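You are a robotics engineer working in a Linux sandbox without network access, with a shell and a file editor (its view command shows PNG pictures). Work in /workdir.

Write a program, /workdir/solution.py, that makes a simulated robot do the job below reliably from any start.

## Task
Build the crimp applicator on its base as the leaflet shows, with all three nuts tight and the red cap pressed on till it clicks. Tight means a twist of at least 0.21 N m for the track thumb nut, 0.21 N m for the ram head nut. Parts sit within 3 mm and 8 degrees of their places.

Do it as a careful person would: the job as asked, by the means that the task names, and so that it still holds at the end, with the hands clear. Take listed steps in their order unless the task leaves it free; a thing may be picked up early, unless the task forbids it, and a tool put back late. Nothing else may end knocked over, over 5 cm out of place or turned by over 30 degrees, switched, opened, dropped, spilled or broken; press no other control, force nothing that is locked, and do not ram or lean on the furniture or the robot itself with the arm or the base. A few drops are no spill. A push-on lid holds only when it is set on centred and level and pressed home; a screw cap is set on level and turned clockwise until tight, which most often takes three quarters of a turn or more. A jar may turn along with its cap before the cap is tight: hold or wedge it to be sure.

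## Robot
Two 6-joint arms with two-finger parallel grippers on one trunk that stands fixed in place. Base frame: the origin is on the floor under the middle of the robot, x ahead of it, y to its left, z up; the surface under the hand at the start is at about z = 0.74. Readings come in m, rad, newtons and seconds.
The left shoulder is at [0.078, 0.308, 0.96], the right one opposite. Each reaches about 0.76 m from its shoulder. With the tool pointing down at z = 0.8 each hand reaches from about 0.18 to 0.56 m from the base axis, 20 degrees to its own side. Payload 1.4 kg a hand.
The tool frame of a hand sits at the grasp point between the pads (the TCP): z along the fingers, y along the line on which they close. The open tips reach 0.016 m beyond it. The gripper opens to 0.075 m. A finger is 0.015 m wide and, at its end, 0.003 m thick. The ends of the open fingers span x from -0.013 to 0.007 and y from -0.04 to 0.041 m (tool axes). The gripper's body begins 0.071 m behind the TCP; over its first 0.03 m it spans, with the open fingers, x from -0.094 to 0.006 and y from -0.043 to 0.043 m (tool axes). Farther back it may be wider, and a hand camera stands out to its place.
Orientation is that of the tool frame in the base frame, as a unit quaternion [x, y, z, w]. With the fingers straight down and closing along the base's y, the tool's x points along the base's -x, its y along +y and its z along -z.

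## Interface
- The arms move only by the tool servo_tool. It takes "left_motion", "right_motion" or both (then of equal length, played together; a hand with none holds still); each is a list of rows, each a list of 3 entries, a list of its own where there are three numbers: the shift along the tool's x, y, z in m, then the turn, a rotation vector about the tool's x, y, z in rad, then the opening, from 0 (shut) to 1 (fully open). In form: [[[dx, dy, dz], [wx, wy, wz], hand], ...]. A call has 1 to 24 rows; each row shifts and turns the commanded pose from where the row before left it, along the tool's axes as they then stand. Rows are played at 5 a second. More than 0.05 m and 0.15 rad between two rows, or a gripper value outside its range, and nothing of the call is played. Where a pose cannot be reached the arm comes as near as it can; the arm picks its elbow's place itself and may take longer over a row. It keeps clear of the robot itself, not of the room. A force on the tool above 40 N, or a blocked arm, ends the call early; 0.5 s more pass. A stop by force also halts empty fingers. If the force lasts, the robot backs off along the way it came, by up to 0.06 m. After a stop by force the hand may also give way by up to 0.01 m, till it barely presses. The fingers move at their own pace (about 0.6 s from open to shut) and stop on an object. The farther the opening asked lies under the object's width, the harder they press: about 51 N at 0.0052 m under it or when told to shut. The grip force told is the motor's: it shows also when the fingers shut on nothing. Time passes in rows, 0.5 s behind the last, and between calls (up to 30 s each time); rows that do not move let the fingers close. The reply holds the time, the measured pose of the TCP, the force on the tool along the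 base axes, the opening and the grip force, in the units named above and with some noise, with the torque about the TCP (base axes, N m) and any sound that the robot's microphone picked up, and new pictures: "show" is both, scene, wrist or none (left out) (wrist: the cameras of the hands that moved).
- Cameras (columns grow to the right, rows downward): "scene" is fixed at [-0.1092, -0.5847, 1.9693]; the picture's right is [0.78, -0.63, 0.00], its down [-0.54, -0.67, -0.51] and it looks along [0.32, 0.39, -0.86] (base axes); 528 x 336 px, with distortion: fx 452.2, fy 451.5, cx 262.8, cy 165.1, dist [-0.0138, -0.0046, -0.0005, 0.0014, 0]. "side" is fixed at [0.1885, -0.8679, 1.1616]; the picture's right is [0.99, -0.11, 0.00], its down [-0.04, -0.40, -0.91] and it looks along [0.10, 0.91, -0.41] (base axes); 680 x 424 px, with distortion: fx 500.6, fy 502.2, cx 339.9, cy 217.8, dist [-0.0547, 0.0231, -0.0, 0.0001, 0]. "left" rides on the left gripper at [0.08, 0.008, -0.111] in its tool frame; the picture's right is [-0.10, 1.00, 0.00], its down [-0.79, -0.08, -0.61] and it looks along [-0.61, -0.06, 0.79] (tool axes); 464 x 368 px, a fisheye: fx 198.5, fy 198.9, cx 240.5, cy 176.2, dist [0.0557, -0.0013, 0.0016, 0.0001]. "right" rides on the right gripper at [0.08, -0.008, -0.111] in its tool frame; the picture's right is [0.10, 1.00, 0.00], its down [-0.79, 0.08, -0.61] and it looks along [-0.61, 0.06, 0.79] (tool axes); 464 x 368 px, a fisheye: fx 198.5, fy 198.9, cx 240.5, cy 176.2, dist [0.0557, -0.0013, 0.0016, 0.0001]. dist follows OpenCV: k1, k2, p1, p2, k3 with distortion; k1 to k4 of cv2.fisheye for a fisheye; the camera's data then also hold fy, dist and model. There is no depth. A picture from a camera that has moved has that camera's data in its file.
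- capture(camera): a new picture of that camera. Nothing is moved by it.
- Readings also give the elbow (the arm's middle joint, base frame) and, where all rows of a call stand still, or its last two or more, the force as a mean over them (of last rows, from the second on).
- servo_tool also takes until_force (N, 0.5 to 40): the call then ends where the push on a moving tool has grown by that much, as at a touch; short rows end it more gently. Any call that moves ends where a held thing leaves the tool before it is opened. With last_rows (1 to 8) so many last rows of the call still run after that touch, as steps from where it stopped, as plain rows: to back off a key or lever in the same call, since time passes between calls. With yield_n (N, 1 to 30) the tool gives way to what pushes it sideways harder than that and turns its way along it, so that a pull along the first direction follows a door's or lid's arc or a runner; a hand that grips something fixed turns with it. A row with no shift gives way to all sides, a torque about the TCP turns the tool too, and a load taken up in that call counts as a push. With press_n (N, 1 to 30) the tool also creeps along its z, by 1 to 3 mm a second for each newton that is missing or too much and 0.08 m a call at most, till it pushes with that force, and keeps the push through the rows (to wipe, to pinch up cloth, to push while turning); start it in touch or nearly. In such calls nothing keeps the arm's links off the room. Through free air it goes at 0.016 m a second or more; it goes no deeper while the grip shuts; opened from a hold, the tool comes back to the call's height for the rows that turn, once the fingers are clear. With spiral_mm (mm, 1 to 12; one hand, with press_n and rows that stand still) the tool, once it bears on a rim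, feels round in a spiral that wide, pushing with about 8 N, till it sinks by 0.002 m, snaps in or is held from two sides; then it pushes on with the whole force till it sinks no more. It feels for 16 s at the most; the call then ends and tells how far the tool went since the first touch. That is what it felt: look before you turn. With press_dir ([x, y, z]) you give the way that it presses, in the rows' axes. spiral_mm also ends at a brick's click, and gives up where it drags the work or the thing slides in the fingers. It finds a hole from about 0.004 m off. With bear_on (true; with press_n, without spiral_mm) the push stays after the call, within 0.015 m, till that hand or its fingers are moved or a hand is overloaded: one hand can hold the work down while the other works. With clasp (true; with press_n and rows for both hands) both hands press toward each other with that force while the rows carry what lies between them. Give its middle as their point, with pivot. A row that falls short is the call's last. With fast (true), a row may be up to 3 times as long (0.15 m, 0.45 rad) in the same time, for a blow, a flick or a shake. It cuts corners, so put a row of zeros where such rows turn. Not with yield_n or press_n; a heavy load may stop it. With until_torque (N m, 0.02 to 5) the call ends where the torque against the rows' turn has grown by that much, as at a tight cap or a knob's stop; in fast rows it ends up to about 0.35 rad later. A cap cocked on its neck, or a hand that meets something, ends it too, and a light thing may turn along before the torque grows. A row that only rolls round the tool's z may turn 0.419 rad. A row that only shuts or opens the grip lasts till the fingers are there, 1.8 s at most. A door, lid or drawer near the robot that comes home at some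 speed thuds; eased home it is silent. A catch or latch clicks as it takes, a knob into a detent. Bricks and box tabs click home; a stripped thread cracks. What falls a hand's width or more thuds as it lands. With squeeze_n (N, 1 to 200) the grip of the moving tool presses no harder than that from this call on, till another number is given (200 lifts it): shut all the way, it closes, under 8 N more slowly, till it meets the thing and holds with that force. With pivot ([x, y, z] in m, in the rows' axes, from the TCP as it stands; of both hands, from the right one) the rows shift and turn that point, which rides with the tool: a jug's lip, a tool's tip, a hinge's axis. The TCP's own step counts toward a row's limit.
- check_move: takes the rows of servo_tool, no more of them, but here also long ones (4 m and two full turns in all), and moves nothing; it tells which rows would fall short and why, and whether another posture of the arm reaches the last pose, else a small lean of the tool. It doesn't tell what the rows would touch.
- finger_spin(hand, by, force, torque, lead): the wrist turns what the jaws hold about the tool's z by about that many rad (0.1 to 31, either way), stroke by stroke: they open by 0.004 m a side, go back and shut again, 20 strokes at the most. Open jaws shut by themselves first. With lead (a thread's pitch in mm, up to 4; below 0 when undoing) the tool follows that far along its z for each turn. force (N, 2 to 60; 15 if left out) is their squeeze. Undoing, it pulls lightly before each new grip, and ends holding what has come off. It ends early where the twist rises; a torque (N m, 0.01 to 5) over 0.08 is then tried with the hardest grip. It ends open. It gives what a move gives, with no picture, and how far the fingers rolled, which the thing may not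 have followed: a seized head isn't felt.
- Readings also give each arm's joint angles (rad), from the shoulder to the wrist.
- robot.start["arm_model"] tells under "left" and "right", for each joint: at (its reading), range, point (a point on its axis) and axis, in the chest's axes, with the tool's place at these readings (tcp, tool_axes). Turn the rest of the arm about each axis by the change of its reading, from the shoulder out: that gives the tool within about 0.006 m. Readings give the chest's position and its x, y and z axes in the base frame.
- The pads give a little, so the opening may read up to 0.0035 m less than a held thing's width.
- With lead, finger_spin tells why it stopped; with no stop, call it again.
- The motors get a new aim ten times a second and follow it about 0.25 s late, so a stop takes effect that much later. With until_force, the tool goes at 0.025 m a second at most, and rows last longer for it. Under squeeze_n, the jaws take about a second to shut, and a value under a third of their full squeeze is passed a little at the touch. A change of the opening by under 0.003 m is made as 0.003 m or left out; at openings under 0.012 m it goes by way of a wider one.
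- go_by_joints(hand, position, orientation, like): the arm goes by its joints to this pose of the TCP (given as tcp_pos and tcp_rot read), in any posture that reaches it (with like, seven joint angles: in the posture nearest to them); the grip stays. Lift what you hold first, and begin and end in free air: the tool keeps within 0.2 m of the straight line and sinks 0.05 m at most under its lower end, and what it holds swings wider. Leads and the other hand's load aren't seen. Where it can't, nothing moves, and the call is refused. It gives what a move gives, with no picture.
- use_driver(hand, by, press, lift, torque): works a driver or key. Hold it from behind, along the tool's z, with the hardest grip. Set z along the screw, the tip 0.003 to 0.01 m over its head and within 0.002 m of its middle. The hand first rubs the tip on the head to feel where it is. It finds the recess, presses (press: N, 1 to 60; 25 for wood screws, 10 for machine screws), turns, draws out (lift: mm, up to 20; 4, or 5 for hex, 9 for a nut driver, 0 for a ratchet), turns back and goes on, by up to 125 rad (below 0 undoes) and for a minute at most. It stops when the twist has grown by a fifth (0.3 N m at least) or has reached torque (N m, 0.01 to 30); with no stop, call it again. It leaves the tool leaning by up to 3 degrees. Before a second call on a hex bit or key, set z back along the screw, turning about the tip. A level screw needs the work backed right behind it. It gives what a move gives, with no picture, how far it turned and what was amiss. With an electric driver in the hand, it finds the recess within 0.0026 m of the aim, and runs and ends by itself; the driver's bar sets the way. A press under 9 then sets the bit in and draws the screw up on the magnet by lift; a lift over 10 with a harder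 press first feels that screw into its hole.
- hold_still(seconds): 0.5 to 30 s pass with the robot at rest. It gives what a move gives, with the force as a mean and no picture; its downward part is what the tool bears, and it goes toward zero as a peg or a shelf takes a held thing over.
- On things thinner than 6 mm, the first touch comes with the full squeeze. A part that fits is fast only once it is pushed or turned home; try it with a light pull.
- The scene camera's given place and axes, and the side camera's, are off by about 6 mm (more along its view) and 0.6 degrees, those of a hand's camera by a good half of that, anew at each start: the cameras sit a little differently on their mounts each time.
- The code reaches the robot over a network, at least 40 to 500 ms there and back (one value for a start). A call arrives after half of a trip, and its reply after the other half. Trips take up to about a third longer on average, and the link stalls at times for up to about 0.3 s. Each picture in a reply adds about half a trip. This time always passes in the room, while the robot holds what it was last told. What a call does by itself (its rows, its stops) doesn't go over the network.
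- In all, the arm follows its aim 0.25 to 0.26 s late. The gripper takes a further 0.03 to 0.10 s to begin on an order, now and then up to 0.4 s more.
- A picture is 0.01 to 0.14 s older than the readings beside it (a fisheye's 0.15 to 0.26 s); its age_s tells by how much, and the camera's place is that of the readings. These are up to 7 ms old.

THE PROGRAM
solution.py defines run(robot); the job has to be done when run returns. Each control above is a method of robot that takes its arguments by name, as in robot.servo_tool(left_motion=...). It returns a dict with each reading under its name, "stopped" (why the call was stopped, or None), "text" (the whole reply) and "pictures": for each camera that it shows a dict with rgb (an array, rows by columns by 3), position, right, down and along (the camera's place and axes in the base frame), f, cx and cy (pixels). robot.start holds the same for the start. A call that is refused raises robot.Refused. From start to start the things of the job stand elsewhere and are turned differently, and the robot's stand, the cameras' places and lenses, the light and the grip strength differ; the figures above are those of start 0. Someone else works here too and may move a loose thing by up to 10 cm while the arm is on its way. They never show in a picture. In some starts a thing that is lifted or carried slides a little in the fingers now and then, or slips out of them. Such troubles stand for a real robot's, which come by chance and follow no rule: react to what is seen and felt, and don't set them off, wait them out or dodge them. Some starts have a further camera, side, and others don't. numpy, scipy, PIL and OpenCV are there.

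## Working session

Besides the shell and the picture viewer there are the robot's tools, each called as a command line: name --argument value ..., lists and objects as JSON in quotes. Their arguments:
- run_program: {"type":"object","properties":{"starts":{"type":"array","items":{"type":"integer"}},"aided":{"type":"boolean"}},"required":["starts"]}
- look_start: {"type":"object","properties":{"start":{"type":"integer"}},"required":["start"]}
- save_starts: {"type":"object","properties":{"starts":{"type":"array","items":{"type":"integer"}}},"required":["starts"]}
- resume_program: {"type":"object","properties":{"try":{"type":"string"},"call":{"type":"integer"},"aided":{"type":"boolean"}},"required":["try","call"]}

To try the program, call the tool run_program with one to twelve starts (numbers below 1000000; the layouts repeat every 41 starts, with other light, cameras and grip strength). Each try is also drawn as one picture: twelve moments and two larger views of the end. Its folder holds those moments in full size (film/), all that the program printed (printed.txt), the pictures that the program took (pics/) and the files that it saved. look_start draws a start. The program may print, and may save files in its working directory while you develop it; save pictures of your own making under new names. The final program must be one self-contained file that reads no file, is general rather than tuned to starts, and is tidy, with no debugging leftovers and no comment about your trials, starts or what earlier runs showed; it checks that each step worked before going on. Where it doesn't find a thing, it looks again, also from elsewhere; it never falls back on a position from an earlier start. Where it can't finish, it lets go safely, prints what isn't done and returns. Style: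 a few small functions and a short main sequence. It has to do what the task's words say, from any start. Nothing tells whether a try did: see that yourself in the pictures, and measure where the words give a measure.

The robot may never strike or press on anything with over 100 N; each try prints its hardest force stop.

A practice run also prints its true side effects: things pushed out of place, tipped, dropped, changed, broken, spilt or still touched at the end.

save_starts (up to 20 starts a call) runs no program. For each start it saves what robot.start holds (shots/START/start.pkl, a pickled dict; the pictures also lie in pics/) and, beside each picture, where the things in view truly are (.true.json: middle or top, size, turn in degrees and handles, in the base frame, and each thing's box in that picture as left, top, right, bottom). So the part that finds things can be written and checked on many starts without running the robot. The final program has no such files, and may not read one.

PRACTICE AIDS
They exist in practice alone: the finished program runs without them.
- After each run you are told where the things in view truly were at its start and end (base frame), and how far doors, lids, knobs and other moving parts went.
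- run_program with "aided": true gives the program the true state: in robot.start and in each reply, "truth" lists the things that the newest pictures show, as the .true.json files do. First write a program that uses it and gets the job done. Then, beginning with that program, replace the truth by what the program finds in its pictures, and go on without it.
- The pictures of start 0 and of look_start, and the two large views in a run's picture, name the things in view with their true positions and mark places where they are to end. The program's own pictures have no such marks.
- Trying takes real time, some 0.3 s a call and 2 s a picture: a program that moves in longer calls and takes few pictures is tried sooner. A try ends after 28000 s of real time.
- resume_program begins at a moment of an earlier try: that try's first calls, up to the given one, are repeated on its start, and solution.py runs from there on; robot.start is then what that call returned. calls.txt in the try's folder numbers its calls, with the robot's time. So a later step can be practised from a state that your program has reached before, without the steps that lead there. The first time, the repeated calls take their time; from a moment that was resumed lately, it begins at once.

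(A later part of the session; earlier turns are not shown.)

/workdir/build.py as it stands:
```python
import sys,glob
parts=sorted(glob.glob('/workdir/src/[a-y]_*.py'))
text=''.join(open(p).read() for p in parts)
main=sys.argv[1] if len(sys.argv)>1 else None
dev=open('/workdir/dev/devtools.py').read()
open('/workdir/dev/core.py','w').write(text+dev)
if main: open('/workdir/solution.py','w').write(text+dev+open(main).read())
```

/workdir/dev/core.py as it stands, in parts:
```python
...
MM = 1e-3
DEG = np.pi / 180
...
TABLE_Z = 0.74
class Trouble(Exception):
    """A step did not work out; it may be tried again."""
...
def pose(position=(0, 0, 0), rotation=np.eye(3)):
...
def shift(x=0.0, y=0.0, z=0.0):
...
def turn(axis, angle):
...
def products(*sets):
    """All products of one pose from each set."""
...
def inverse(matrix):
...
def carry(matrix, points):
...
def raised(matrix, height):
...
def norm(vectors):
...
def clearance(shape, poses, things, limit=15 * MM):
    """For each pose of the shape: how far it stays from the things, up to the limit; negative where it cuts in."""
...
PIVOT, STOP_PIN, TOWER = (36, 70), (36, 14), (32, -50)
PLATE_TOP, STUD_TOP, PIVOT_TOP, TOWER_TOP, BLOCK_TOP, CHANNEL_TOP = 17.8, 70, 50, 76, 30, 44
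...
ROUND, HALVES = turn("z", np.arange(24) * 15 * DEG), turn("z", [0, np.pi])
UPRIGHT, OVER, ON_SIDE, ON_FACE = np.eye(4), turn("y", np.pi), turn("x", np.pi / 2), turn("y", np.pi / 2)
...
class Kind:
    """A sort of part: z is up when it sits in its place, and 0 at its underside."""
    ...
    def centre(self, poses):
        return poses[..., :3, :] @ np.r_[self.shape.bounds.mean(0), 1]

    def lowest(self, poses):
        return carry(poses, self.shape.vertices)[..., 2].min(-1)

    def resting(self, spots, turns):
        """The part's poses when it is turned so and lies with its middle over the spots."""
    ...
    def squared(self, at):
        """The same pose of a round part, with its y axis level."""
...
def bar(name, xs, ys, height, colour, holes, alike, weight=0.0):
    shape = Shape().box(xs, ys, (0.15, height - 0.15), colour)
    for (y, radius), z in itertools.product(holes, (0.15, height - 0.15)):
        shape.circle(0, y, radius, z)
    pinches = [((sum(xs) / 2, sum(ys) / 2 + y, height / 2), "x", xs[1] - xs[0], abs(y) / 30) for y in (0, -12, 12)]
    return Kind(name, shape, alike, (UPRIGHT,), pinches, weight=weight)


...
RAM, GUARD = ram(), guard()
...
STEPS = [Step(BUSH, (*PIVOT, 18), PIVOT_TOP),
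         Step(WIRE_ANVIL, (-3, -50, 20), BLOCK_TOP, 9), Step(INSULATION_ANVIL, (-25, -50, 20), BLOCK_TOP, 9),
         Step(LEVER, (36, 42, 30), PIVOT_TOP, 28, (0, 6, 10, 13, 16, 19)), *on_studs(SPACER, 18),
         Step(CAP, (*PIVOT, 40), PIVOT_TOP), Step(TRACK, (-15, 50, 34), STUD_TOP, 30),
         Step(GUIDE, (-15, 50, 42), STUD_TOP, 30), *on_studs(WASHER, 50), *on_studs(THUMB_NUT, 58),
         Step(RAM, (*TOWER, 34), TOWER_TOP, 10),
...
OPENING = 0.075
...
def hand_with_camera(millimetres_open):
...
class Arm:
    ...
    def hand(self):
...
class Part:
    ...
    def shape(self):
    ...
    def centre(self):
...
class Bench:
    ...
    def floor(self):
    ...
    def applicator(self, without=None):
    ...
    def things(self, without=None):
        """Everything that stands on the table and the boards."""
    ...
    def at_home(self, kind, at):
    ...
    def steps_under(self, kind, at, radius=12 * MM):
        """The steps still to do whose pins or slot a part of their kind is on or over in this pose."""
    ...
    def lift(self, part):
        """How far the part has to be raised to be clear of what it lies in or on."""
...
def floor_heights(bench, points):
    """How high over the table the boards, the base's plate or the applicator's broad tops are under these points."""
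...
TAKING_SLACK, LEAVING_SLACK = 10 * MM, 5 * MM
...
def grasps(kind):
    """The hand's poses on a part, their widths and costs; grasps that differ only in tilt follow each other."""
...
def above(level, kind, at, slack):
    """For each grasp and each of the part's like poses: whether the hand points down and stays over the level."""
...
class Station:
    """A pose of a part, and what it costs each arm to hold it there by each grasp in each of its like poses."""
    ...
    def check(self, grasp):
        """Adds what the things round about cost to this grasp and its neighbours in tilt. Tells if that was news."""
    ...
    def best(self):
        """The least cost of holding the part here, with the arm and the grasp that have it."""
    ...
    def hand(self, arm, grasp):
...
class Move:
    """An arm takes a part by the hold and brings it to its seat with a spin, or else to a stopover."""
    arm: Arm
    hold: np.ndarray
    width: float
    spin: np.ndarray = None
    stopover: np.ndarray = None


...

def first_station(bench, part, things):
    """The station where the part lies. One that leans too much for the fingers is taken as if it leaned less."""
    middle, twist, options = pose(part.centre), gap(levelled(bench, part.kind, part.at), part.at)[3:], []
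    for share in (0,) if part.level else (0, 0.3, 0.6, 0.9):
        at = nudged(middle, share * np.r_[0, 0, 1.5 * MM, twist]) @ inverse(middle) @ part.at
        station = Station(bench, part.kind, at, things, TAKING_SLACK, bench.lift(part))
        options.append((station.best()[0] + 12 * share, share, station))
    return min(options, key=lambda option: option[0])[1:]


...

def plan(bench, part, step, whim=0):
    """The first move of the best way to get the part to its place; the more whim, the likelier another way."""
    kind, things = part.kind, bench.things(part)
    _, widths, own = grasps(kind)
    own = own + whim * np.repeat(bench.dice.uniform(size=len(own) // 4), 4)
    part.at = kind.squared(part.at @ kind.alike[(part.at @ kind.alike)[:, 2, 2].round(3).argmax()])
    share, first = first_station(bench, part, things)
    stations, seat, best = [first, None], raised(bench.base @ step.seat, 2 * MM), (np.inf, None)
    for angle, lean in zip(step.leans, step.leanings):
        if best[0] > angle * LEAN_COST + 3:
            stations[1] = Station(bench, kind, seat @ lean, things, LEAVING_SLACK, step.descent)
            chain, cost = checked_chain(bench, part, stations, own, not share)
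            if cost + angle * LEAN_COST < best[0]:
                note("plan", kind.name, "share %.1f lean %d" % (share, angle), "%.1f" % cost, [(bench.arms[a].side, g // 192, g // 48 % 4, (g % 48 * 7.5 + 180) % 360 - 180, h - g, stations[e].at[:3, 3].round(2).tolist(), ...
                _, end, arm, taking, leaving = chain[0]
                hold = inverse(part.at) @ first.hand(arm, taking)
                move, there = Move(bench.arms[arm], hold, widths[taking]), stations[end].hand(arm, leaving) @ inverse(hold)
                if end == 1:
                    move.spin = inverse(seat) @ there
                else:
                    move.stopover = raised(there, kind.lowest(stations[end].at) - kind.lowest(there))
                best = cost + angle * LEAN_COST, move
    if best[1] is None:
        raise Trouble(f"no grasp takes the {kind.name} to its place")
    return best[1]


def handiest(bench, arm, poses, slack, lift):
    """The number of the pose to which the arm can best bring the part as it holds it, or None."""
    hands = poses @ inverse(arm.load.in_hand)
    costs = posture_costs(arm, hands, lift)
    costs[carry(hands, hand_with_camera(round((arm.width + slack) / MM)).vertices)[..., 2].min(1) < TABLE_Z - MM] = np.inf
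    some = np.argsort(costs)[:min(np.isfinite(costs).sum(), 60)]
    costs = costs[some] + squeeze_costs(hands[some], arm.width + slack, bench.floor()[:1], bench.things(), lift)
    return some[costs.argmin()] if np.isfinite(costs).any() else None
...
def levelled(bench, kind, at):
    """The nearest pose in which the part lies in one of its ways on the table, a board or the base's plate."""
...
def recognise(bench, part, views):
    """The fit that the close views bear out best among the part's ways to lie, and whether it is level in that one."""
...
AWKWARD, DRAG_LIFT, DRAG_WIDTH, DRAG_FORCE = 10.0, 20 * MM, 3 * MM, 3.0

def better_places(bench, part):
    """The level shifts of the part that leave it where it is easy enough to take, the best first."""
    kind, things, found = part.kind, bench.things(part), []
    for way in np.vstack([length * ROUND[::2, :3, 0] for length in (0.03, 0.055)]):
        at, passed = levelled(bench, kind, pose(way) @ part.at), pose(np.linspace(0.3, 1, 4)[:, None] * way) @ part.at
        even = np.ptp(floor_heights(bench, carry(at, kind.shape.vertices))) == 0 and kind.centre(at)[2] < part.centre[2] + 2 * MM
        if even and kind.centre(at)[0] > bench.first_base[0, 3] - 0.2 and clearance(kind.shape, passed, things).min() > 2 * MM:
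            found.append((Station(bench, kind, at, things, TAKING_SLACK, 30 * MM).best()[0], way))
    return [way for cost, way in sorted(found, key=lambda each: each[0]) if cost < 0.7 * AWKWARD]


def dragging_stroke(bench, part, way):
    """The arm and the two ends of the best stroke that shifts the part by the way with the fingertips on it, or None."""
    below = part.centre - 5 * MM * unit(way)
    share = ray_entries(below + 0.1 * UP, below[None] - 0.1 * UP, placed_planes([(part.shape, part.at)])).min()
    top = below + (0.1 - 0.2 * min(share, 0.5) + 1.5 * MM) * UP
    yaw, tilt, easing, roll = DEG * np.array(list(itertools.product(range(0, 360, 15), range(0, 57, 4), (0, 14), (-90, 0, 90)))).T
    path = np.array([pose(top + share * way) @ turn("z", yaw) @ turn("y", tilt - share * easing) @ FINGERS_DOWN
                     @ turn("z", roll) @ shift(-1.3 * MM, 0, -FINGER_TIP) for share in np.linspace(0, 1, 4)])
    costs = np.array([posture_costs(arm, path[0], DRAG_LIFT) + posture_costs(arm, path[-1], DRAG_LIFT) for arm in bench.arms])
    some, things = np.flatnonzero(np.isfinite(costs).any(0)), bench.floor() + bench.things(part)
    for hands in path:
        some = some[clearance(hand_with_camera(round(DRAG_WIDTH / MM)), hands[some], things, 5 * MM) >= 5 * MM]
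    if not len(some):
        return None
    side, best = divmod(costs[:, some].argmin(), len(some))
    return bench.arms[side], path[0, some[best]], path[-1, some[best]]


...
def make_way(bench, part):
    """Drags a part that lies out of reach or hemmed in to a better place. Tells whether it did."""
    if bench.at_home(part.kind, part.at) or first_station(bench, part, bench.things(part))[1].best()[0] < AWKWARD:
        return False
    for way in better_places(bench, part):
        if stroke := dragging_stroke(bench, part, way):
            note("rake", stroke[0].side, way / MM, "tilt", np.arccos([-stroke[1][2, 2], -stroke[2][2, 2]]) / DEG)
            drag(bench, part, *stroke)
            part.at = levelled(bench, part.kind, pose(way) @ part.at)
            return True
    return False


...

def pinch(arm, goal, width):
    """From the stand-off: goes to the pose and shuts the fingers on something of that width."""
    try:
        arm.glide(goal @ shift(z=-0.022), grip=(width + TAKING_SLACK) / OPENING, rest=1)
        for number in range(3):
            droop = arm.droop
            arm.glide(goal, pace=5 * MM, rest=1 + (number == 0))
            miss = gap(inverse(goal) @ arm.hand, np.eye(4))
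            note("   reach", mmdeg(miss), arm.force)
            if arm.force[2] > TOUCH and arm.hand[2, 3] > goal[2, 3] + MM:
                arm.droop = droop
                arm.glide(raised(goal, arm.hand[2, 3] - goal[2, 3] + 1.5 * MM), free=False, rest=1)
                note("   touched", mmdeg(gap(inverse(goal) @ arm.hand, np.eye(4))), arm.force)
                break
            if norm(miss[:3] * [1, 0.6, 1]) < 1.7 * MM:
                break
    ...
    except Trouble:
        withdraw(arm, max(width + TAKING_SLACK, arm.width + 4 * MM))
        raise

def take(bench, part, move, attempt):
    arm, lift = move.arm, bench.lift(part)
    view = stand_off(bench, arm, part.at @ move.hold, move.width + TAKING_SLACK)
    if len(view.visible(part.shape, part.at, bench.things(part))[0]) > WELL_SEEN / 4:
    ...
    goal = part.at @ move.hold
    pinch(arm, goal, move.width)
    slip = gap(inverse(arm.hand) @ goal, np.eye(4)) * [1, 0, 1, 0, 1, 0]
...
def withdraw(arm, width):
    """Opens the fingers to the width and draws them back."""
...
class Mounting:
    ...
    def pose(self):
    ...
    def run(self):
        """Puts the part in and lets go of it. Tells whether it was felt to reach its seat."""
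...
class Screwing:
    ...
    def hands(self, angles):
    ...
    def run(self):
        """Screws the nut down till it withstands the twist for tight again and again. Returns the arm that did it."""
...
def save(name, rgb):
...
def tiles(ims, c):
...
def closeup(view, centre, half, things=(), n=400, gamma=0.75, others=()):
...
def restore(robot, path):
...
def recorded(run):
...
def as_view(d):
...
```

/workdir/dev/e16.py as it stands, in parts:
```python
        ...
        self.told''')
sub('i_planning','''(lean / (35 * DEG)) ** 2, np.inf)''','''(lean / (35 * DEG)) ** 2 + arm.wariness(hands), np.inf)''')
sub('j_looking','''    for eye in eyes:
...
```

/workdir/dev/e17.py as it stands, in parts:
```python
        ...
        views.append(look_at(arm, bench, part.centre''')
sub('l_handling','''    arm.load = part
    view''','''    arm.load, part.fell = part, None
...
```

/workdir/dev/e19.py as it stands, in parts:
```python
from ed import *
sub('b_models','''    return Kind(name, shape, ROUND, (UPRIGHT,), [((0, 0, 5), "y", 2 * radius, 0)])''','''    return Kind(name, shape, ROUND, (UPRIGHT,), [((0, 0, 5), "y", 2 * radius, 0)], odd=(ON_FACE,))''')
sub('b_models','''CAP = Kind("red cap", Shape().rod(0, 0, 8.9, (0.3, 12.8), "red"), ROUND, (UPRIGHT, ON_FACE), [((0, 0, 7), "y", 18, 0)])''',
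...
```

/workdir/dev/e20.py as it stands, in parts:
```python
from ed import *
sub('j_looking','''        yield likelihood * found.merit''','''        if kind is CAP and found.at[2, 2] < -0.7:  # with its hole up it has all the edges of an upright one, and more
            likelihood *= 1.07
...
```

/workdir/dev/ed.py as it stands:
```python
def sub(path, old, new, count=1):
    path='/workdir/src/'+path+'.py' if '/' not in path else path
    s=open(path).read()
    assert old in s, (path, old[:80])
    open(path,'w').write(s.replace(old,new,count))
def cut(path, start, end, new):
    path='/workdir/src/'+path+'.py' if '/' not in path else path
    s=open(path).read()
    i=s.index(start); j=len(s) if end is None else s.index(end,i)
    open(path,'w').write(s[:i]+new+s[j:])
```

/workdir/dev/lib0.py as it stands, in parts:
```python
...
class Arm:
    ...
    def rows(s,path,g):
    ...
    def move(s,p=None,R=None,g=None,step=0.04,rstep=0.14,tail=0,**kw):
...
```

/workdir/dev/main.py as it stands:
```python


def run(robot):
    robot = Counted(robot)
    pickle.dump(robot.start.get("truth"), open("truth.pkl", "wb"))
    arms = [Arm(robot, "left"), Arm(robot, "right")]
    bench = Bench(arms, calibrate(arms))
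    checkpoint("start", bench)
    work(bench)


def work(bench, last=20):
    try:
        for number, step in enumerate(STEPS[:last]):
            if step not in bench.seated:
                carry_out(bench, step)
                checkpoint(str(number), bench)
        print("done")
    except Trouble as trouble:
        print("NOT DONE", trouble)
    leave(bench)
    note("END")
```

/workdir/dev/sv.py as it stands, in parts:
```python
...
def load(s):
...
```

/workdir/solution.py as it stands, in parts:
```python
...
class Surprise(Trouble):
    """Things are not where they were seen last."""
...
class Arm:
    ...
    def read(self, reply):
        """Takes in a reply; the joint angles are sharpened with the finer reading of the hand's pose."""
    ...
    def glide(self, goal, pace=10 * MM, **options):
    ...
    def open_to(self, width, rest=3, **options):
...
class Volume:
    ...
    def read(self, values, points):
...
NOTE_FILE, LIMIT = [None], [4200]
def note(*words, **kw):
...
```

```bash
cd /workdir/dev; cat > t69.py <<'E'
from t37 import *
core.note=lambda *a,**k:None
rng=np.random.default_rng(int(sys.argv[1]))
runs=['051_start65','051_start70','051_start76','051_start80']
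tot=np.zeros(5); cases=[]
for n in range(int(sys.argv[2])):
    k=rng.choice([1,2,4,5,6,9,10,11,12,16,17,19]); run=runs[n%4]
    bench=restore(Rb,f'/workdir/runs/{run}/cp_{k-1}.pkl'); step=STEPS[k]; kind=step.kind
    part=[p for p in bench.loose if p.kind is kind][0]
    for _ in range(500):
        loc=np.r_[rng.uniform([-75,-120],[75,120]),0]*MM
        if norm(loc[:2]-np.array(step.place[:2])*MM)>0.06: continue
        spot=carry(bench.base,loc); spot[2]=TABLE_Z+floor_heights(bench,spot[None])[0]
        at=kind.resting(spot,turn('z',rng.uniform(0,6.28))@kind.rests[rng.integers(len(kind.rests))])
        if clearance(kind.shape,raised(at,0.5*MM)[None],bench.applicator())[0]>0.2*MM: break
    part.at=at; part.level=True; part.merit=1
    t=time.time()
    costs=[Station(bench,kind,kind.squared(at),bench.things(part),s*MM,0.03).best()[0] for s in (10,5)]
    try: plan(bench,part,step); ok=True
    except Trouble: ok=False
    drag_ok=None
    if not ok or costs[0]>AWKWARD:
        drag_ok=any(dragging_stroke(bench,part,w) for w in better_places(bench,part))
    print(run[-2:],k,kind.name,(loc[:2]/MM).round(),'up %.1f'%at[2,2],np.round(costs,1),ok,drag_ok,'%.0fs'%(time.time()-t),flush=True)
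    if not ok: cases.append((run,k,at))
pickle.dump(cases,open(f'/tmp/cases{sys.argv[1]}.pkl','wb'))
E
export OMP_NUM_THREADS=1; (python t69.py 1 40 > /tmp/o1 2>&1 &) ; python t69.py 2 40 > /tmp/o2 2>&1; sleep 20; cat /tmp/o1 /tmp/o2 | grep -v "True None"; cat /tmp/o1 /tmp/o2 | wc -l
```

```text
65 9 drag washer [-43.  33.] up 1.0 [11.6 11.3] True False 7s
70 19 head nut [ 75. -57.] up -1.0 [12.4 12.4] True True 6s
65 6 red cap [ 69. 109.] up 0.0 [inf inf] False True 1s
65 1 wire anvil [-16. -87.] up 0.0 [10.8  9.5] True False 1s
76 10 drag washer [-39.  72.] up 1.0 [13.5 13.5] True False 7s
76 17 insulation dial [ -2. -12.] up 1.0 [inf inf] False False 2s
80 10 drag washer [ 8. 44.] up 1.0 [inf inf] False False 3s
65 10 drag washer [-2. 49.] up 1.0 [inf inf] False False 3s
80 11 thumb nut [-1. 39.] up -1.0 [inf inf] False False 2s
80 10 drag washer [ 9. 26.] up 1.0 [inf inf] False False 3s
65 10 drag washer [17. 52.] up 0.0 [inf inf] False False 3s
70 9 drag washer [-39.  47.] up 1.0 [13.9 13.9] True False 7s
76 5 track spacer [-29.  -1.] up 0.0 [15.4 10.8] True False 10s
80 9 drag washer [ 14. 115.] up 0.0 [ inf 11.8] False True 3s
65 2 insulation anvil [-21.   3.] up 0.0 [inf inf] False False 1s
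80 2 insulation anvil [-5. -3.] up 0.0 [10.   7.7] True False 2s
65 16 wire dial [ -7. -11.] up 1.0 [inf inf] False False 2s
70 1 wire anvil [ -5. -82.] up 0.0 [inf 12.] False False 1s
76 4 track spacer [-4. 90.] up 0.0 [10.6 11.4] True False 9s
80
```

```bash
cd /workdir/dev; cat > e21.py <<'E'
from ed import *
# narrower openings when there is no grasp
sub('i_planning','''    width: float
    spin''','''    width: float
    slack: float
    spin''')
sub('i_planning','''def first_station(bench, part, things):''','''def first_station(bench, part, things, slack=TAKING_SLACK):''')
sub('i_planning','''station = Station(bench, part.kind, at, things, TAKING_SLACK, bench.lift(part))''','''station = Station(bench, part.kind, at, things, slack, bench.lift(part))''')
sub('i_planning','''def plan(bench, part, step, whim=0):
    """The first move of the best way to get the part to its place; the more whim, the likelier another way."""
''','''def best_move(bench, part, step, whim, slack):
    """The first move of the best way to get the part to its place, or None; the more whim, the likelier another way."""
''')
sub('i_planning','''share, first = first_station(bench, part, things)
''','''share, first = first_station(bench, part, things, slack)
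    if np.isinf(first.best()[0]):
        return None
''')
sub('i_planning','''                move, there = Move(bench.arms[arm], hold, widths[taking]), stations[end].hand(arm, leaving) @ inverse(hold)
''','''                move = Move(bench.arms[arm], hold, widths[taking], max(slack, LEAVING_SLACK))
                there = stations[end].hand(arm, leaving) @ inverse(hold)
''')
sub('i_planning','''    if best[1] is None:
        raise Trouble(f"no grasp takes the {kind.name} to its place")
    return best[1]
''','''    return best[1]


def plan(bench, part, step, whim=0):
    """The best move; for a part that is hemmed in, with the fingers barely open or even brushing what is beside it."""
    for slack in (TAKING_SLACK, LEAVING_SLACK, 1 * MM):
        if move := best_move(bench, part, step, whim, slack):
            return move
    raise Trouble(f"no grasp takes the {part.kind.name} to its place")
''')
sub('l_handling','''def pinch(arm, goal, width):''','''def pinch(arm, goal, width, slack):''')
sub('l_handling','''grip=(width + TAKING_SLACK) / OPENING, rest=1)''','''grip=(width + slack) / OPENING, rest=1)''')
sub('l_handling','''withdraw(arm, max(width + TAKING_SLACK, arm.width + 4 * MM))''','''withdraw(arm, max(width + slack, arm.width + 4 * MM))''')
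sub('l_handling','''move.width + TAKING_SLACK)''','''move.width + move.slack)''')
sub('l_handling','''pinch(arm, goal, move.width)''','''pinch(arm, goal, move.width, move.slack)''')
# dragging off the plate
cut('k_dragging','def better_places','def dragging_stroke','''def better_places(bench, part, cost):
    """The level shifts of the part that leave it where it is easier to take than at that cost, the best first."""
    kind, things, start, found = part.kind, bench.things(part), raised(part.at, 3 * MM), []
    room = min(clearance(kind.shape, start[None], things)[0] - 1.5 * MM, 2 * MM)
    for way in np.vstack([length * ROUND[::2, :3, 0] for length in (0.03, 0.055)]):
        at, passed = levelled(bench, kind, pose(way) @ part.at), pose(np.linspace(0.3, 1, 4)[:, None] * way) @ start
        even = np.ptp(floor_heights(bench, carry(at, kind.shape.vertices))) == 0 and kind.centre(at)[2] < part.centre[2] + 2 * MM
        if even and kind.centre(at)[0] > bench.first_base[0, 3] - 0.2 and clearance(kind.shape, passed, things).min() > room:
            found.append((Station(bench, kind, at, things, TAKING_SLACK, 30 * MM).best()[0], way))
    return [way for there, way in sorted(found, key=lambda each: each[0]) if there < 0.6 * min(cost, 2 * AWKWARD)]


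''')
sub('k_dragging','''    if bench.at_home(part.kind, part.at) or first_station(bench, part, bench.things(part))[1].best()[0] < AWKWARD:
        return False
    for way in better_places(bench, part):''','''    cost = first_station(bench, part, bench.things(part))[1].best()[0]
    if cost < AWKWARD or bench.at_home(part.kind, part.at) or bench.steps_under(part.kind, part.at):
        return False
    for way in better_places(bench, part, cost):''')
# the guard that lies flat
sub('b_models','''for y in (0, -12, 12)]
    return Kind("guard"''','''for y in (0, -12, 12)] + [((0, 0, 52), "y", 71.8, 6)]
    return Kind("guard"''')
# the toppled ram
sub('j_looking','''    return poses


def scanned''','''    if kind is RAM:  # it may also have toppled, with its foot still on the tower
        feet = bench.base @ shift(np.array([16, 32]) * MM, TOWER[1] * MM, (TOWER_TOP + 10) * MM)
        poses += list(products(feet, turn("z", np.arange(-30, 31, 6) * DEG), inverse(ON_FACE)))
    return poses


def scanned''')
E
python e21.py; cd ..; python build.py dev/main.py; cd dev; cat > t70.py <<'E'
from t37 import *
ims=[]
for run,calls in (('050_start47',(1188,1216,1221,1247)),('050_start62',(1344,1457,1571,1686))):
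    R=recorded(run); bench=restore(Rb,f'/workdir/runs/{run}/cp_12.pkl'); step=STEPS[13]; part=[p for p in bench.loose if p.kind is step.kind][0]
    part.at=part.fell=raised(bench.base@step.seat,0.042); part.merit=0.3; part.level=False
    views=[as_view(d) for d in R if d['call'] in calls][:3]; t=time.time()
    f,level=recognise(bench,part,views); print(time.time()-t,f.support,f.likeness,f.count,level,part.kind.centre(f.at).round(3)*1000,np.arccos(f.at[2,2])/DEG)
    ims+=[closeup(v,part.kind.centre(f.at),0.08,[(part.shape,f.at)],300,others=bench.applicator()) for v in views]
    part.at,part.level=f.at,level
    try: plan(bench,part,step)
    except Trouble as e: print(e)
save('/workdir/v/a.png',tiles(ims,3))
bench=restore(Rb,f'/workdir/runs/051_start65/cp_17.pkl'); part=[p for p in bench.loose if p.kind is GUARD][0]
for yaw in range(0,360,45):
    part.at=GUARD.resting(np.array([0.35,-0.36,0.748]),turn('z',yaw*DEG)@ON_FACE); t=time.time()
    try: plan(bench,part,STEPS[18])
    except Trouble as e: print(e)
E
OMP_NUM_THREADS=1 python t70.py
```

```text
  21   choices 62 [(1.29, 0.48, 0.66, 'f', 93), (1.29, 0.47, 0.66, 'f', 93), (1.28, 0.47, 0.67, 'f', 93), (1.28, 0.47, 0.66, 'f', 93)]
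19.449981689453125 0.4758150823839762 0.6627039026331019 540 False [452.  74. 798.] 93.30629567112419
  22 plan ram share 0.0 lean 0 9.0 [('left', 0, 2, 67.5, 0, [0.33, 0.11, 0.75], [0.7, 0.0, 0.7]), ('left', 0, 2, -15.0, 0, [0.52, 0.07, 0.78], [0.0, 0.0, 1.0])]
  43   choices 62 [(1.27, 0.48, 0.65, 'f', 90), (1.08, 0.35, 0.59, 'f', 89), (1.03, 0.37, 0.52, 'f', 90), (0.98, 0.3, 0.54, 'f', 91)]
18.43048858642578 0.47908745776349504 0.6520746724413097 607 False [495. -94. 798.] 90.94669590374177
  44 plan ram share 0.0 lean 0 12.7 [('right', 0, 2, 60.0, 0, [0.39, -0.05, 0.75], [0.7, 0.0, 0.7]), ('right', 5, 2, 30.0, 0, [0.57, -0.09, 0.78], [0.0, 0.0, 1.0])]
no grasp takes the guard to its place
no grasp takes the guard to its place
no grasp takes the guard to its place
no grasp takes the guard to its place
no grasp takes the guard to its place
no grasp takes the guard to its place
no grasp takes the guard to its place
no grasp takes the guard to its place
```

View /workdir/v/a.png

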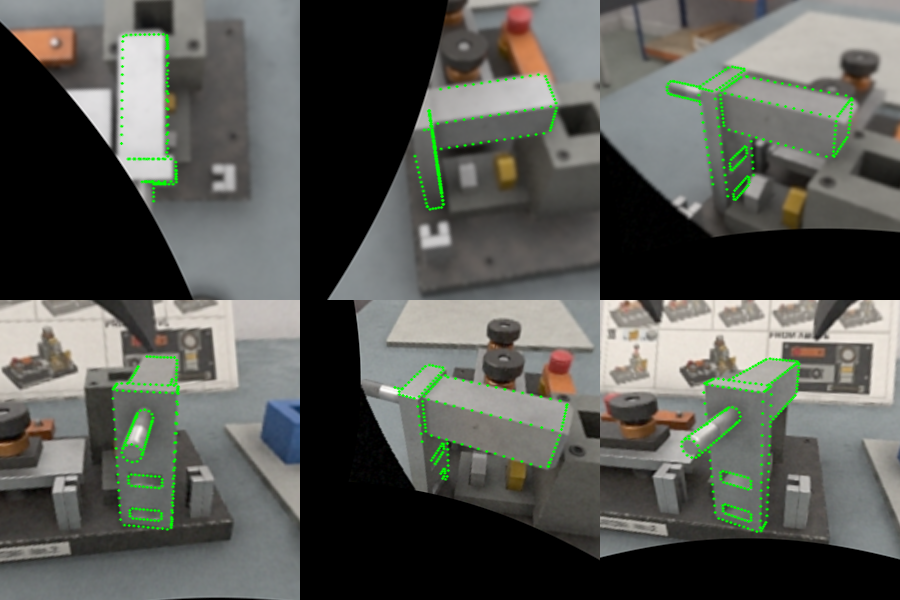

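```bash
cd /workdir/dev; python - <<'E'
from ed import *
sub('b_models','''[((0, 0, 52), "y", 71.8, 6)]''','''[((1.3, 0, 52), "y", 71.8, 6)]''')
E
cd ..; python build.py dev/main.py; cd dev; cat > t71.py <<'E'
from t37 import *
for run in ('051_start65','051_start76'):
  bench=restore(Rb,f'/workdir/runs/{run}/cp_17.pkl'); part=[p for p in bench.loose if p.kind is GUARD][0]
  for yaw in range(0,360,45):
    part.at=GUARD.resting(carry(bench.boards[1],np.array([-0.09,0.03,0.008])),turn('z',yaw*DEG)@ON_FACE); t=time.time()
    try: plan(bench,part,STEPS[18])
    except Trouble as e: print(e)
E
OMP_NUM_THREADS=1 python t71.py
```

```text
no grasp takes the guard to its place
no grasp takes the guard to its place
no grasp takes the guard to its place
no grasp takes the guard to its place
no grasp takes the guard to its place
no grasp takes the guard to its place
no grasp takes the guard to its place
no grasp takes the guard to its place
no grasp takes the guard to its place
no grasp takes the guard to its place
no grasp takes the guard to its place
no grasp takes the guard to its place
no grasp takes the guard to its place
no grasp takes the guard to its place
no grasp takes the guard to its place
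no grasp takes the guard to its place
```

```bash
cd /workdir/dev; cat > t72.py <<'E'
from t37 import *
bench=restore(Rb,f'/workdir/runs/051_start65/cp_17.pkl'); part=[p for p in bench.loose if p.kind is GUARD][0]
holds,w,own=grasps(GUARD); print(len(w),np.isfinite(own[576:]).sum())
at=GUARD.resting(carry(bench.boards[1],np.array([-0.09,0.03,0.008])),ON_FACE); part.at=at
def row(st):
    for g in range(576,768,12): st.check(g)
    return [(int(g//48%4),float((g%48*7.5+180)%360-180),round(float(st.least[:,g].min()),1)) for g in range(576,768) if np.isfinite(st.least[:,g].min())]
print(row(Station(bench,GUARD,at,bench.things(part),0.005,0.03)))
print(row(Station(bench,GUARD,raised(bench.base@STEPS[18].seat,0.002),bench.things(part),0.005,0.04)))
E
OMP_NUM_THREADS=1 python t72.py
```

```text
768 192
[]
[(0, 0.0, 0.3), (0, 7.5, 3.7), (0, -75.0, 4.8), (0, -67.5, 3.9), (0, -60.0, 3.1), (0, -52.5, 2.4), (0, -45.0, 1.8), (0, -37.5, 1.3), (0, -30.0, 0.8), (0, -22.5, 0.5), (0, -15.0, 0.3), (0, -7.5, 0.2), (1, 0.0, 0.3), (1, 7.5, 6.7), (1, -75.0, 4.8), (1, -67.5, 3.9), (1, -60.0, 3.1), (1, -52.5, 2.4), (1, -45.0, 1.8), (1, -37.5, 1.3), (1, -30.0, 0.8), (1, -22.5, 0.5), (1, -15.0, 0.3), (1, -7.5, 0.2), (2, 0.0, 0.3), (2, -75.0, 4.8), (2, -67.5, 3.9), (2, -60.0, 3.1), (2, -52.5, 2.4), (2, -45.0, 1.8), (2, -37.5, 1.3), (2, -30.0, 0.8), (2, -22.5, 0.5), (2, -15.0, 0.3), (2, -7.5, 0.2), (3, 0.0, 0.3), (3, 7.5, 4.4), (3, -75.0, 4.8), (3, -67.5, 3.9), (3, -60.0, 3.1), (3, -52.5, 2.4), (3, -45.0, 1.8), (3, -37.5, 1.3), (3, -30.0, 0.8), (3, -22.5, 0.5), (3, -15.0, 0.3), (3, -7.5, 0.2)]
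```

```bash
cd /workdir/dev; cat >> t72.py <<'E'
print(at.round(3), part.centre)
fine=above(TABLE_Z,GUARD,at,0.005); print(np.argwhere(fine[576:]).tolist()[:80])
st=Station(bench,GUARD,at,bench.things(part),0.005,0.03)
m=st.rows[:,0]>=576; print(st.postures[:,m].min(0).round(1))
sh=hand_with_camera(77); print((clearance(sh,st.hands[m],bench.floor()[1:],0.004)/MM).round(1)); print((clearance(sh,st.hands[m],bench.things(part),0.009)/MM).round(1))
E
OMP_NUM_THREADS=1 python t72.py | tail -n +4
```

```text
[[ 0.    0.    1.    0.31]
 [ 0.    1.    0.   -0.33]
 [-1.    0.    0.    0.75]
 [ 0.    0.    0.    1.  ]] [ 0.34 -0.33  0.75]
[[5, 1], [6, 1], [7, 1], [8, 1], [9, 1], [10, 1], [11, 1], [12, 1], [13, 1], [14, 1], [15, 1], [16, 1], [17, 1], [29, 0], [30, 0], [31, 0], [32, 0], [33, 0], [34, 0], [35, 0], [36, 0], [37, 0], [38, 0], [39, 0], [40, 0], [41, 0], [53, 1], [54, 1], [55, 1], [56, 1], [57, 1], [58, 1], [59, 1], [60, 1], [61, 1], [62, 1], [63, 1], [64, 1], [65, 1], [77, 0], [78, 0], [79, 0], [80, 0], [81, 0], [82, 0], [83, 0], [84, 0], [85, 0], [86, 0], [87, 0], [88, 0], [89, 0], [101, 1], [102, 1], [103, 1], [104, 1], [105, 1], [106, 1], [107, 1], [108, 1], [109, 1], [110, 1], [111, 1], [112, 1], [113, 1], [125, 0], [126, 0], [127, 0], [128, 0], [129, 0], [130, 0], [131, 0], [132, 0], [133, 0], [134, 0], [135, 0], [136, 0], [137, 0], [149, 1], [150, 1]]
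[inf inf inf inf inf inf inf inf inf inf inf inf inf inf inf 1.8 1.1 0.7 0.4 0.2 0.1 0.2 0.4 0.7 1.3 inf inf inf inf inf inf inf inf inf inf inf inf inf inf inf inf 1.8 1.1 0.6 0.4 0.2 0.1 0.2 0.4 0.7 1.3 inf inf inf
 inf inf inf inf inf inf inf inf inf inf inf inf inf 1.8 1.1 0.6 0.4 0.2 0.1 0.2 0.4 0.7 1.2 inf inf inf inf inf inf inf inf inf inf inf inf inf inf inf inf 1.8 1.1 0.6 0.4 0.2 0.1 0.2 0.4 0.7 1.3 inf]
[-1.3 -0.9 -0.6 -0.1  0.4  1.   1.6  2.3  1.8  1.4  1.1  0.7  0.5 -3.9 -3.5 -3.2 -2.7 -2.2 -1.6 -1.  -0.3 -0.8 -1.2 -1.5 -1.9 -4.  -2.5 -2.4 -2.2 -1.8 -1.4 -0.9 -0.4  0.3 -0.1 -0.5 -0.8 -1.  -1.1 -3.  -3.1 -3.3 -3.6
 -4.  -3.5 -3.  -2.3 -2.7 -3.1 -3.4 -3.6 -3.7 -3.6 -3.5 -3.6 -3.8 -3.9 -3.5 -2.9 -2.2 -2.6 -2.8 -2.9 -2.9 -2.8 -3.8 -4.  -3.6 -3.3 -3.2 -3.8 -3.7 -3.2 -4.  -3.8 -3.8 -3.9 -3.9  1.   1.   1.   1.1  1.2  1.3  1.5  1.8
  0.9  0.1 -0.6 -1.3 -1.9 -1.6 -1.6 -1.6 -1.5 -1.4 -1.3 -1.1 -0.8 -1.7 -2.5 -3.2 -3.9 -3.7]
[-13.2 -11.    4.9   7.5   9.    9.    9.    9.    9.    9.    9.   -1.4 -19.8   8.8   9.    9.    9.    9.    9.    7.1   4.3   3.7   2.7   1.1  -7.  -12.2 -13.2 -12.1   5.6   7.8   9.    9.    9.    9.    9.    9.
   9.   -1.4 -18.5   9.    9.    9.    9.    9.    7.6   5.1   3.7   3.2   2.5  -0.   -7.  -12.2 -14.9 -13.9   4.5   7.    9.    9.    9.    9.    9.    9.    9.   -0.9 -19.2   9.    9.    9.    9.    9.    6.9   4.5
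   3.2   2.7   1.3  -1.   -6.5 -12.2 -14.4  -8.6   7.2   9.    9.    9.    9.    9.    9.    9.    9.   -4.6 -21.6   9.    9.    9.    9.    9.    6.6   4.3   3.8   3.2   2.6   0.5  -7.7 -12.2]
```

```bash
cd /workdir/dev; python - <<'E'
from ed import *
sub('b_models','''[((1.3, 0, 52), "y", 71.8, 6)]''','''[((-1.6, 0, 52), "y", 71.8, 6)]''')
E
cd ..; python build.py dev/main.py; cd dev; OMP_NUM_THREADS=1 python t71.py
```

```text
   0 plan guard share 0.0 lean 0 18.9 [('right', 3, 0, -75.0, 0, [0.44, -0.13, 0.76], [0.0, 0.0, 1.0])]
   0 plan guard share 0.0 lean 0 13.6 [('right', 3, 0, -75.0, 0, [0.44, -0.13, 0.76], [0.0, 0.0, 1.0])]
   0 plan guard share 0.0 lean 0 11.3 [('right', 3, 0, -52.5, 0, [0.44, -0.13, 0.76], [0.0, 0.0, 1.0])]
no grasp takes the guard to its place
no grasp takes the guard to its place
   1 plan guard share 0.0 lean 0 12.6 [('right', 3, 0, -67.5, 0, [0.44, -0.13, 0.76], [0.0, 0.0, 1.0])]
   1 plan guard share 0.0 lean 0 16.4 [('right', 3, 0, -75.0, 0, [0.44, -0.13, 0.76], [0.0, 0.0, 1.0])]
   2 plan guard share 0.0 lean 0 12.3 [('right', 3, 0, -67.5, 0, [0.44, -0.13, 0.76], [0.0, 0.0, 1.0])]
   2 plan guard share 0.0 lean 0 18.4 [('right', 3, 0, -75.0, 0, [0.39, -0.03, 0.76], [0.0, 0.0, 1.0])]
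   2 plan guard share 0.0 lean 0 12.8 [('right', 3, 0, -75.0, 0, [0.39, -0.03, 0.76], [0.0, 0.0, 1.0])]
   2 plan guard share 0.0 lean 0 11.4 [('right', 3, 0, -52.5, 0, [0.39, -0.03, 0.76], [0.0, 0.0, 1.0])]
   3 plan guard share 0.0 lean 0 27.8 [('right', 3, 0, -97.5, 0, [0.33, -0.23, 0.75], [-1.0, 0.0, 0.0]), ('right', 3, 0, -60.0, 0, [0.39, -0.03, 0.76], [0.0, 0.0, 1.0])]
no grasp takes the guard to its place
no grasp takes the guard to its place
   3 plan guard share 0.0 lean 0 15.7 [('right', 3, 0, -75.0, 0, [0.39, -0.03, 0.76], [0.0, 0.0, 1.0])]
   3 plan guard share 0.0 lean 0 12.2 [('right', 3, 0, -67.5, 0, [0.39, -0.03, 0.76], [0.0, 0.0, 1.0])]
```

```bash
cd /workdir; cat dev/main_drop.py; cat build.py; grep CHECKPOINT runs/051_start65/log.txt | tr '\n' ';'
```

```text
START = int(os.getcwd().split("start")[-1]) if "runs" in os.getcwd() else 0
DROPPED, plain_go_in, DICE = set(), Mounting.go_in, np.random.default_rng(START)
LIMIT[0] = 7000


def dropping_go_in(self, last_try):
    number = STEPS.index(self.step)
    if number in DROPPED or (number + START) % 3:
        return plain_go_in(self, last_try)
    DROPPED.add(number)
    self.measure()
    height, offset = DICE.uniform(3, 14), np.r_[DICE.normal(size=2) * 1.5 * MM, 0]
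    note("TESTDROP", self.step.kind.name, "h %.0f" % height, offset / MM)
    self.arm.glide(self.hand_for(self.step.entry + height, offset), pace=5 * MM)
    self.arm.open_to(self.arm.width + 12 * MM, rest=3)
    self.arm.glide(raised(self.arm.hand, 0.03), pace=8 * MM, free=False)
    self.arm.open_to(0, rest=2)
    raise Trouble("test drop")


Mounting.go_in = dropping_go_in


def run(robot):
    robot = Counted(robot)
    pickle.dump(robot.start.get("truth"), open("truth.pkl", "wb"))
    arms = [Arm(robot, "left"), Arm(robot, "right")]
    bench = Bench(arms, calibrate(arms))
    checkpoint("start", bench)
    work(bench)


def work(bench, last=20):
    try:
        for number, step in enumerate(STEPS[:last]):
            if step not in bench.seated:
                carry_out(bench, step)
                checkpoint(str(number), bench)
        print("done")
    except Trouble as trouble:
        print("NOT DONE", trouble)
    leave(bench)
    note("END")
import sys,glob
parts=sorted(glob.glob('/workdir/src/[a-y]_*.py'))
text=''.join(open(p).read() for p in parts)
main=sys.argv[1] if len(sys.argv)>1 else None
dev=open('/workdir/dev/devtools.py').read()
open('/workdir/dev/core.py','w').write(text+dev)
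if main: open('/workdir/solution.py','w').write(text+dev+open(main).read())
 114 CHECKPOINT start 49; 230 CHECKPOINT 0 106; 286 CHECKPOINT 1 148; 328 CHECKPOINT 2 175; 373 CHECKPOINT 3 218; 410 CHECKPOINT 4 242; 524 CHECKPOINT 5 293; 580 CHECKPOINT 6 338; 612 CHECKPOINT 7 361; 646 CHECKPOINT 8 387; 696 CHECKPOINT 9 415; 735 CHECKPOINT 10 437; 858 CHECKPOINT 11 497; 983 CHECKPOINT 12 554;1008 CHECKPOINT 13 574;1042 CHECKPOINT 14 597;1086 CHECKPOINT 15 625;1114 CHECKPOINT 16 646;1147 CHECKPOINT 17 667;1194 CHECKPOINT 18 696;1362 CHECKPOINT 19 765;
```

```bash
cd /workdir; python - <<'E'
s=open('dev/main_drop.py').read()
tail=s[s.index('def run(robot):'):]
head='''

START = int(os.getcwd().split("start")[-1]) if "runs" in os.getcwd() else 0
DICE, PENDING, plain_follow, plain_carry_out = np.random.default_rng(START), [], Arm.follow, carry_out
LIMIT[0] = 6000


def dropping_follow(self, path, grip=None, rest=2, free=True, push=0.0):
    if not (self.load and PENDING and len(path) > 3 and DICE.uniform() < (0.6 if free else 0.45)):
        return plain_follow(self, path, grip, rest, free, push)
    PENDING.clear()
    plain_follow(self, path[:DICE.integers(len(path) // 2, len(path) + 1)], None, 0, False)
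    note("TESTDROP", self.load.kind.name, (self.load.kind.centre(self.hand @ self.load.in_hand) / MM).round())
    self.open_to(self.width + 12 * MM, rest=3)
    self.glide(raised(self.hand, 0.02), pace=8 * MM, free=False)
    self.open_to(0, rest=2)
    raise Surprise("test drop")


def carry_out(bench, step):
    PENDING[:] = [1] * ((STEPS.index(step) + START) % 4 == 0 or step.kind is GUARD)
    plain_carry_out(bench, step)


Arm.follow = dropping_follow


'''
open('dev/main_drop2.py','w').write(head+tail)
E
python build.py dev/main_drop2.py; python -c "import ast;ast.parse(open('/workdir/solution.py').read())"
```

```text
(no output)
```

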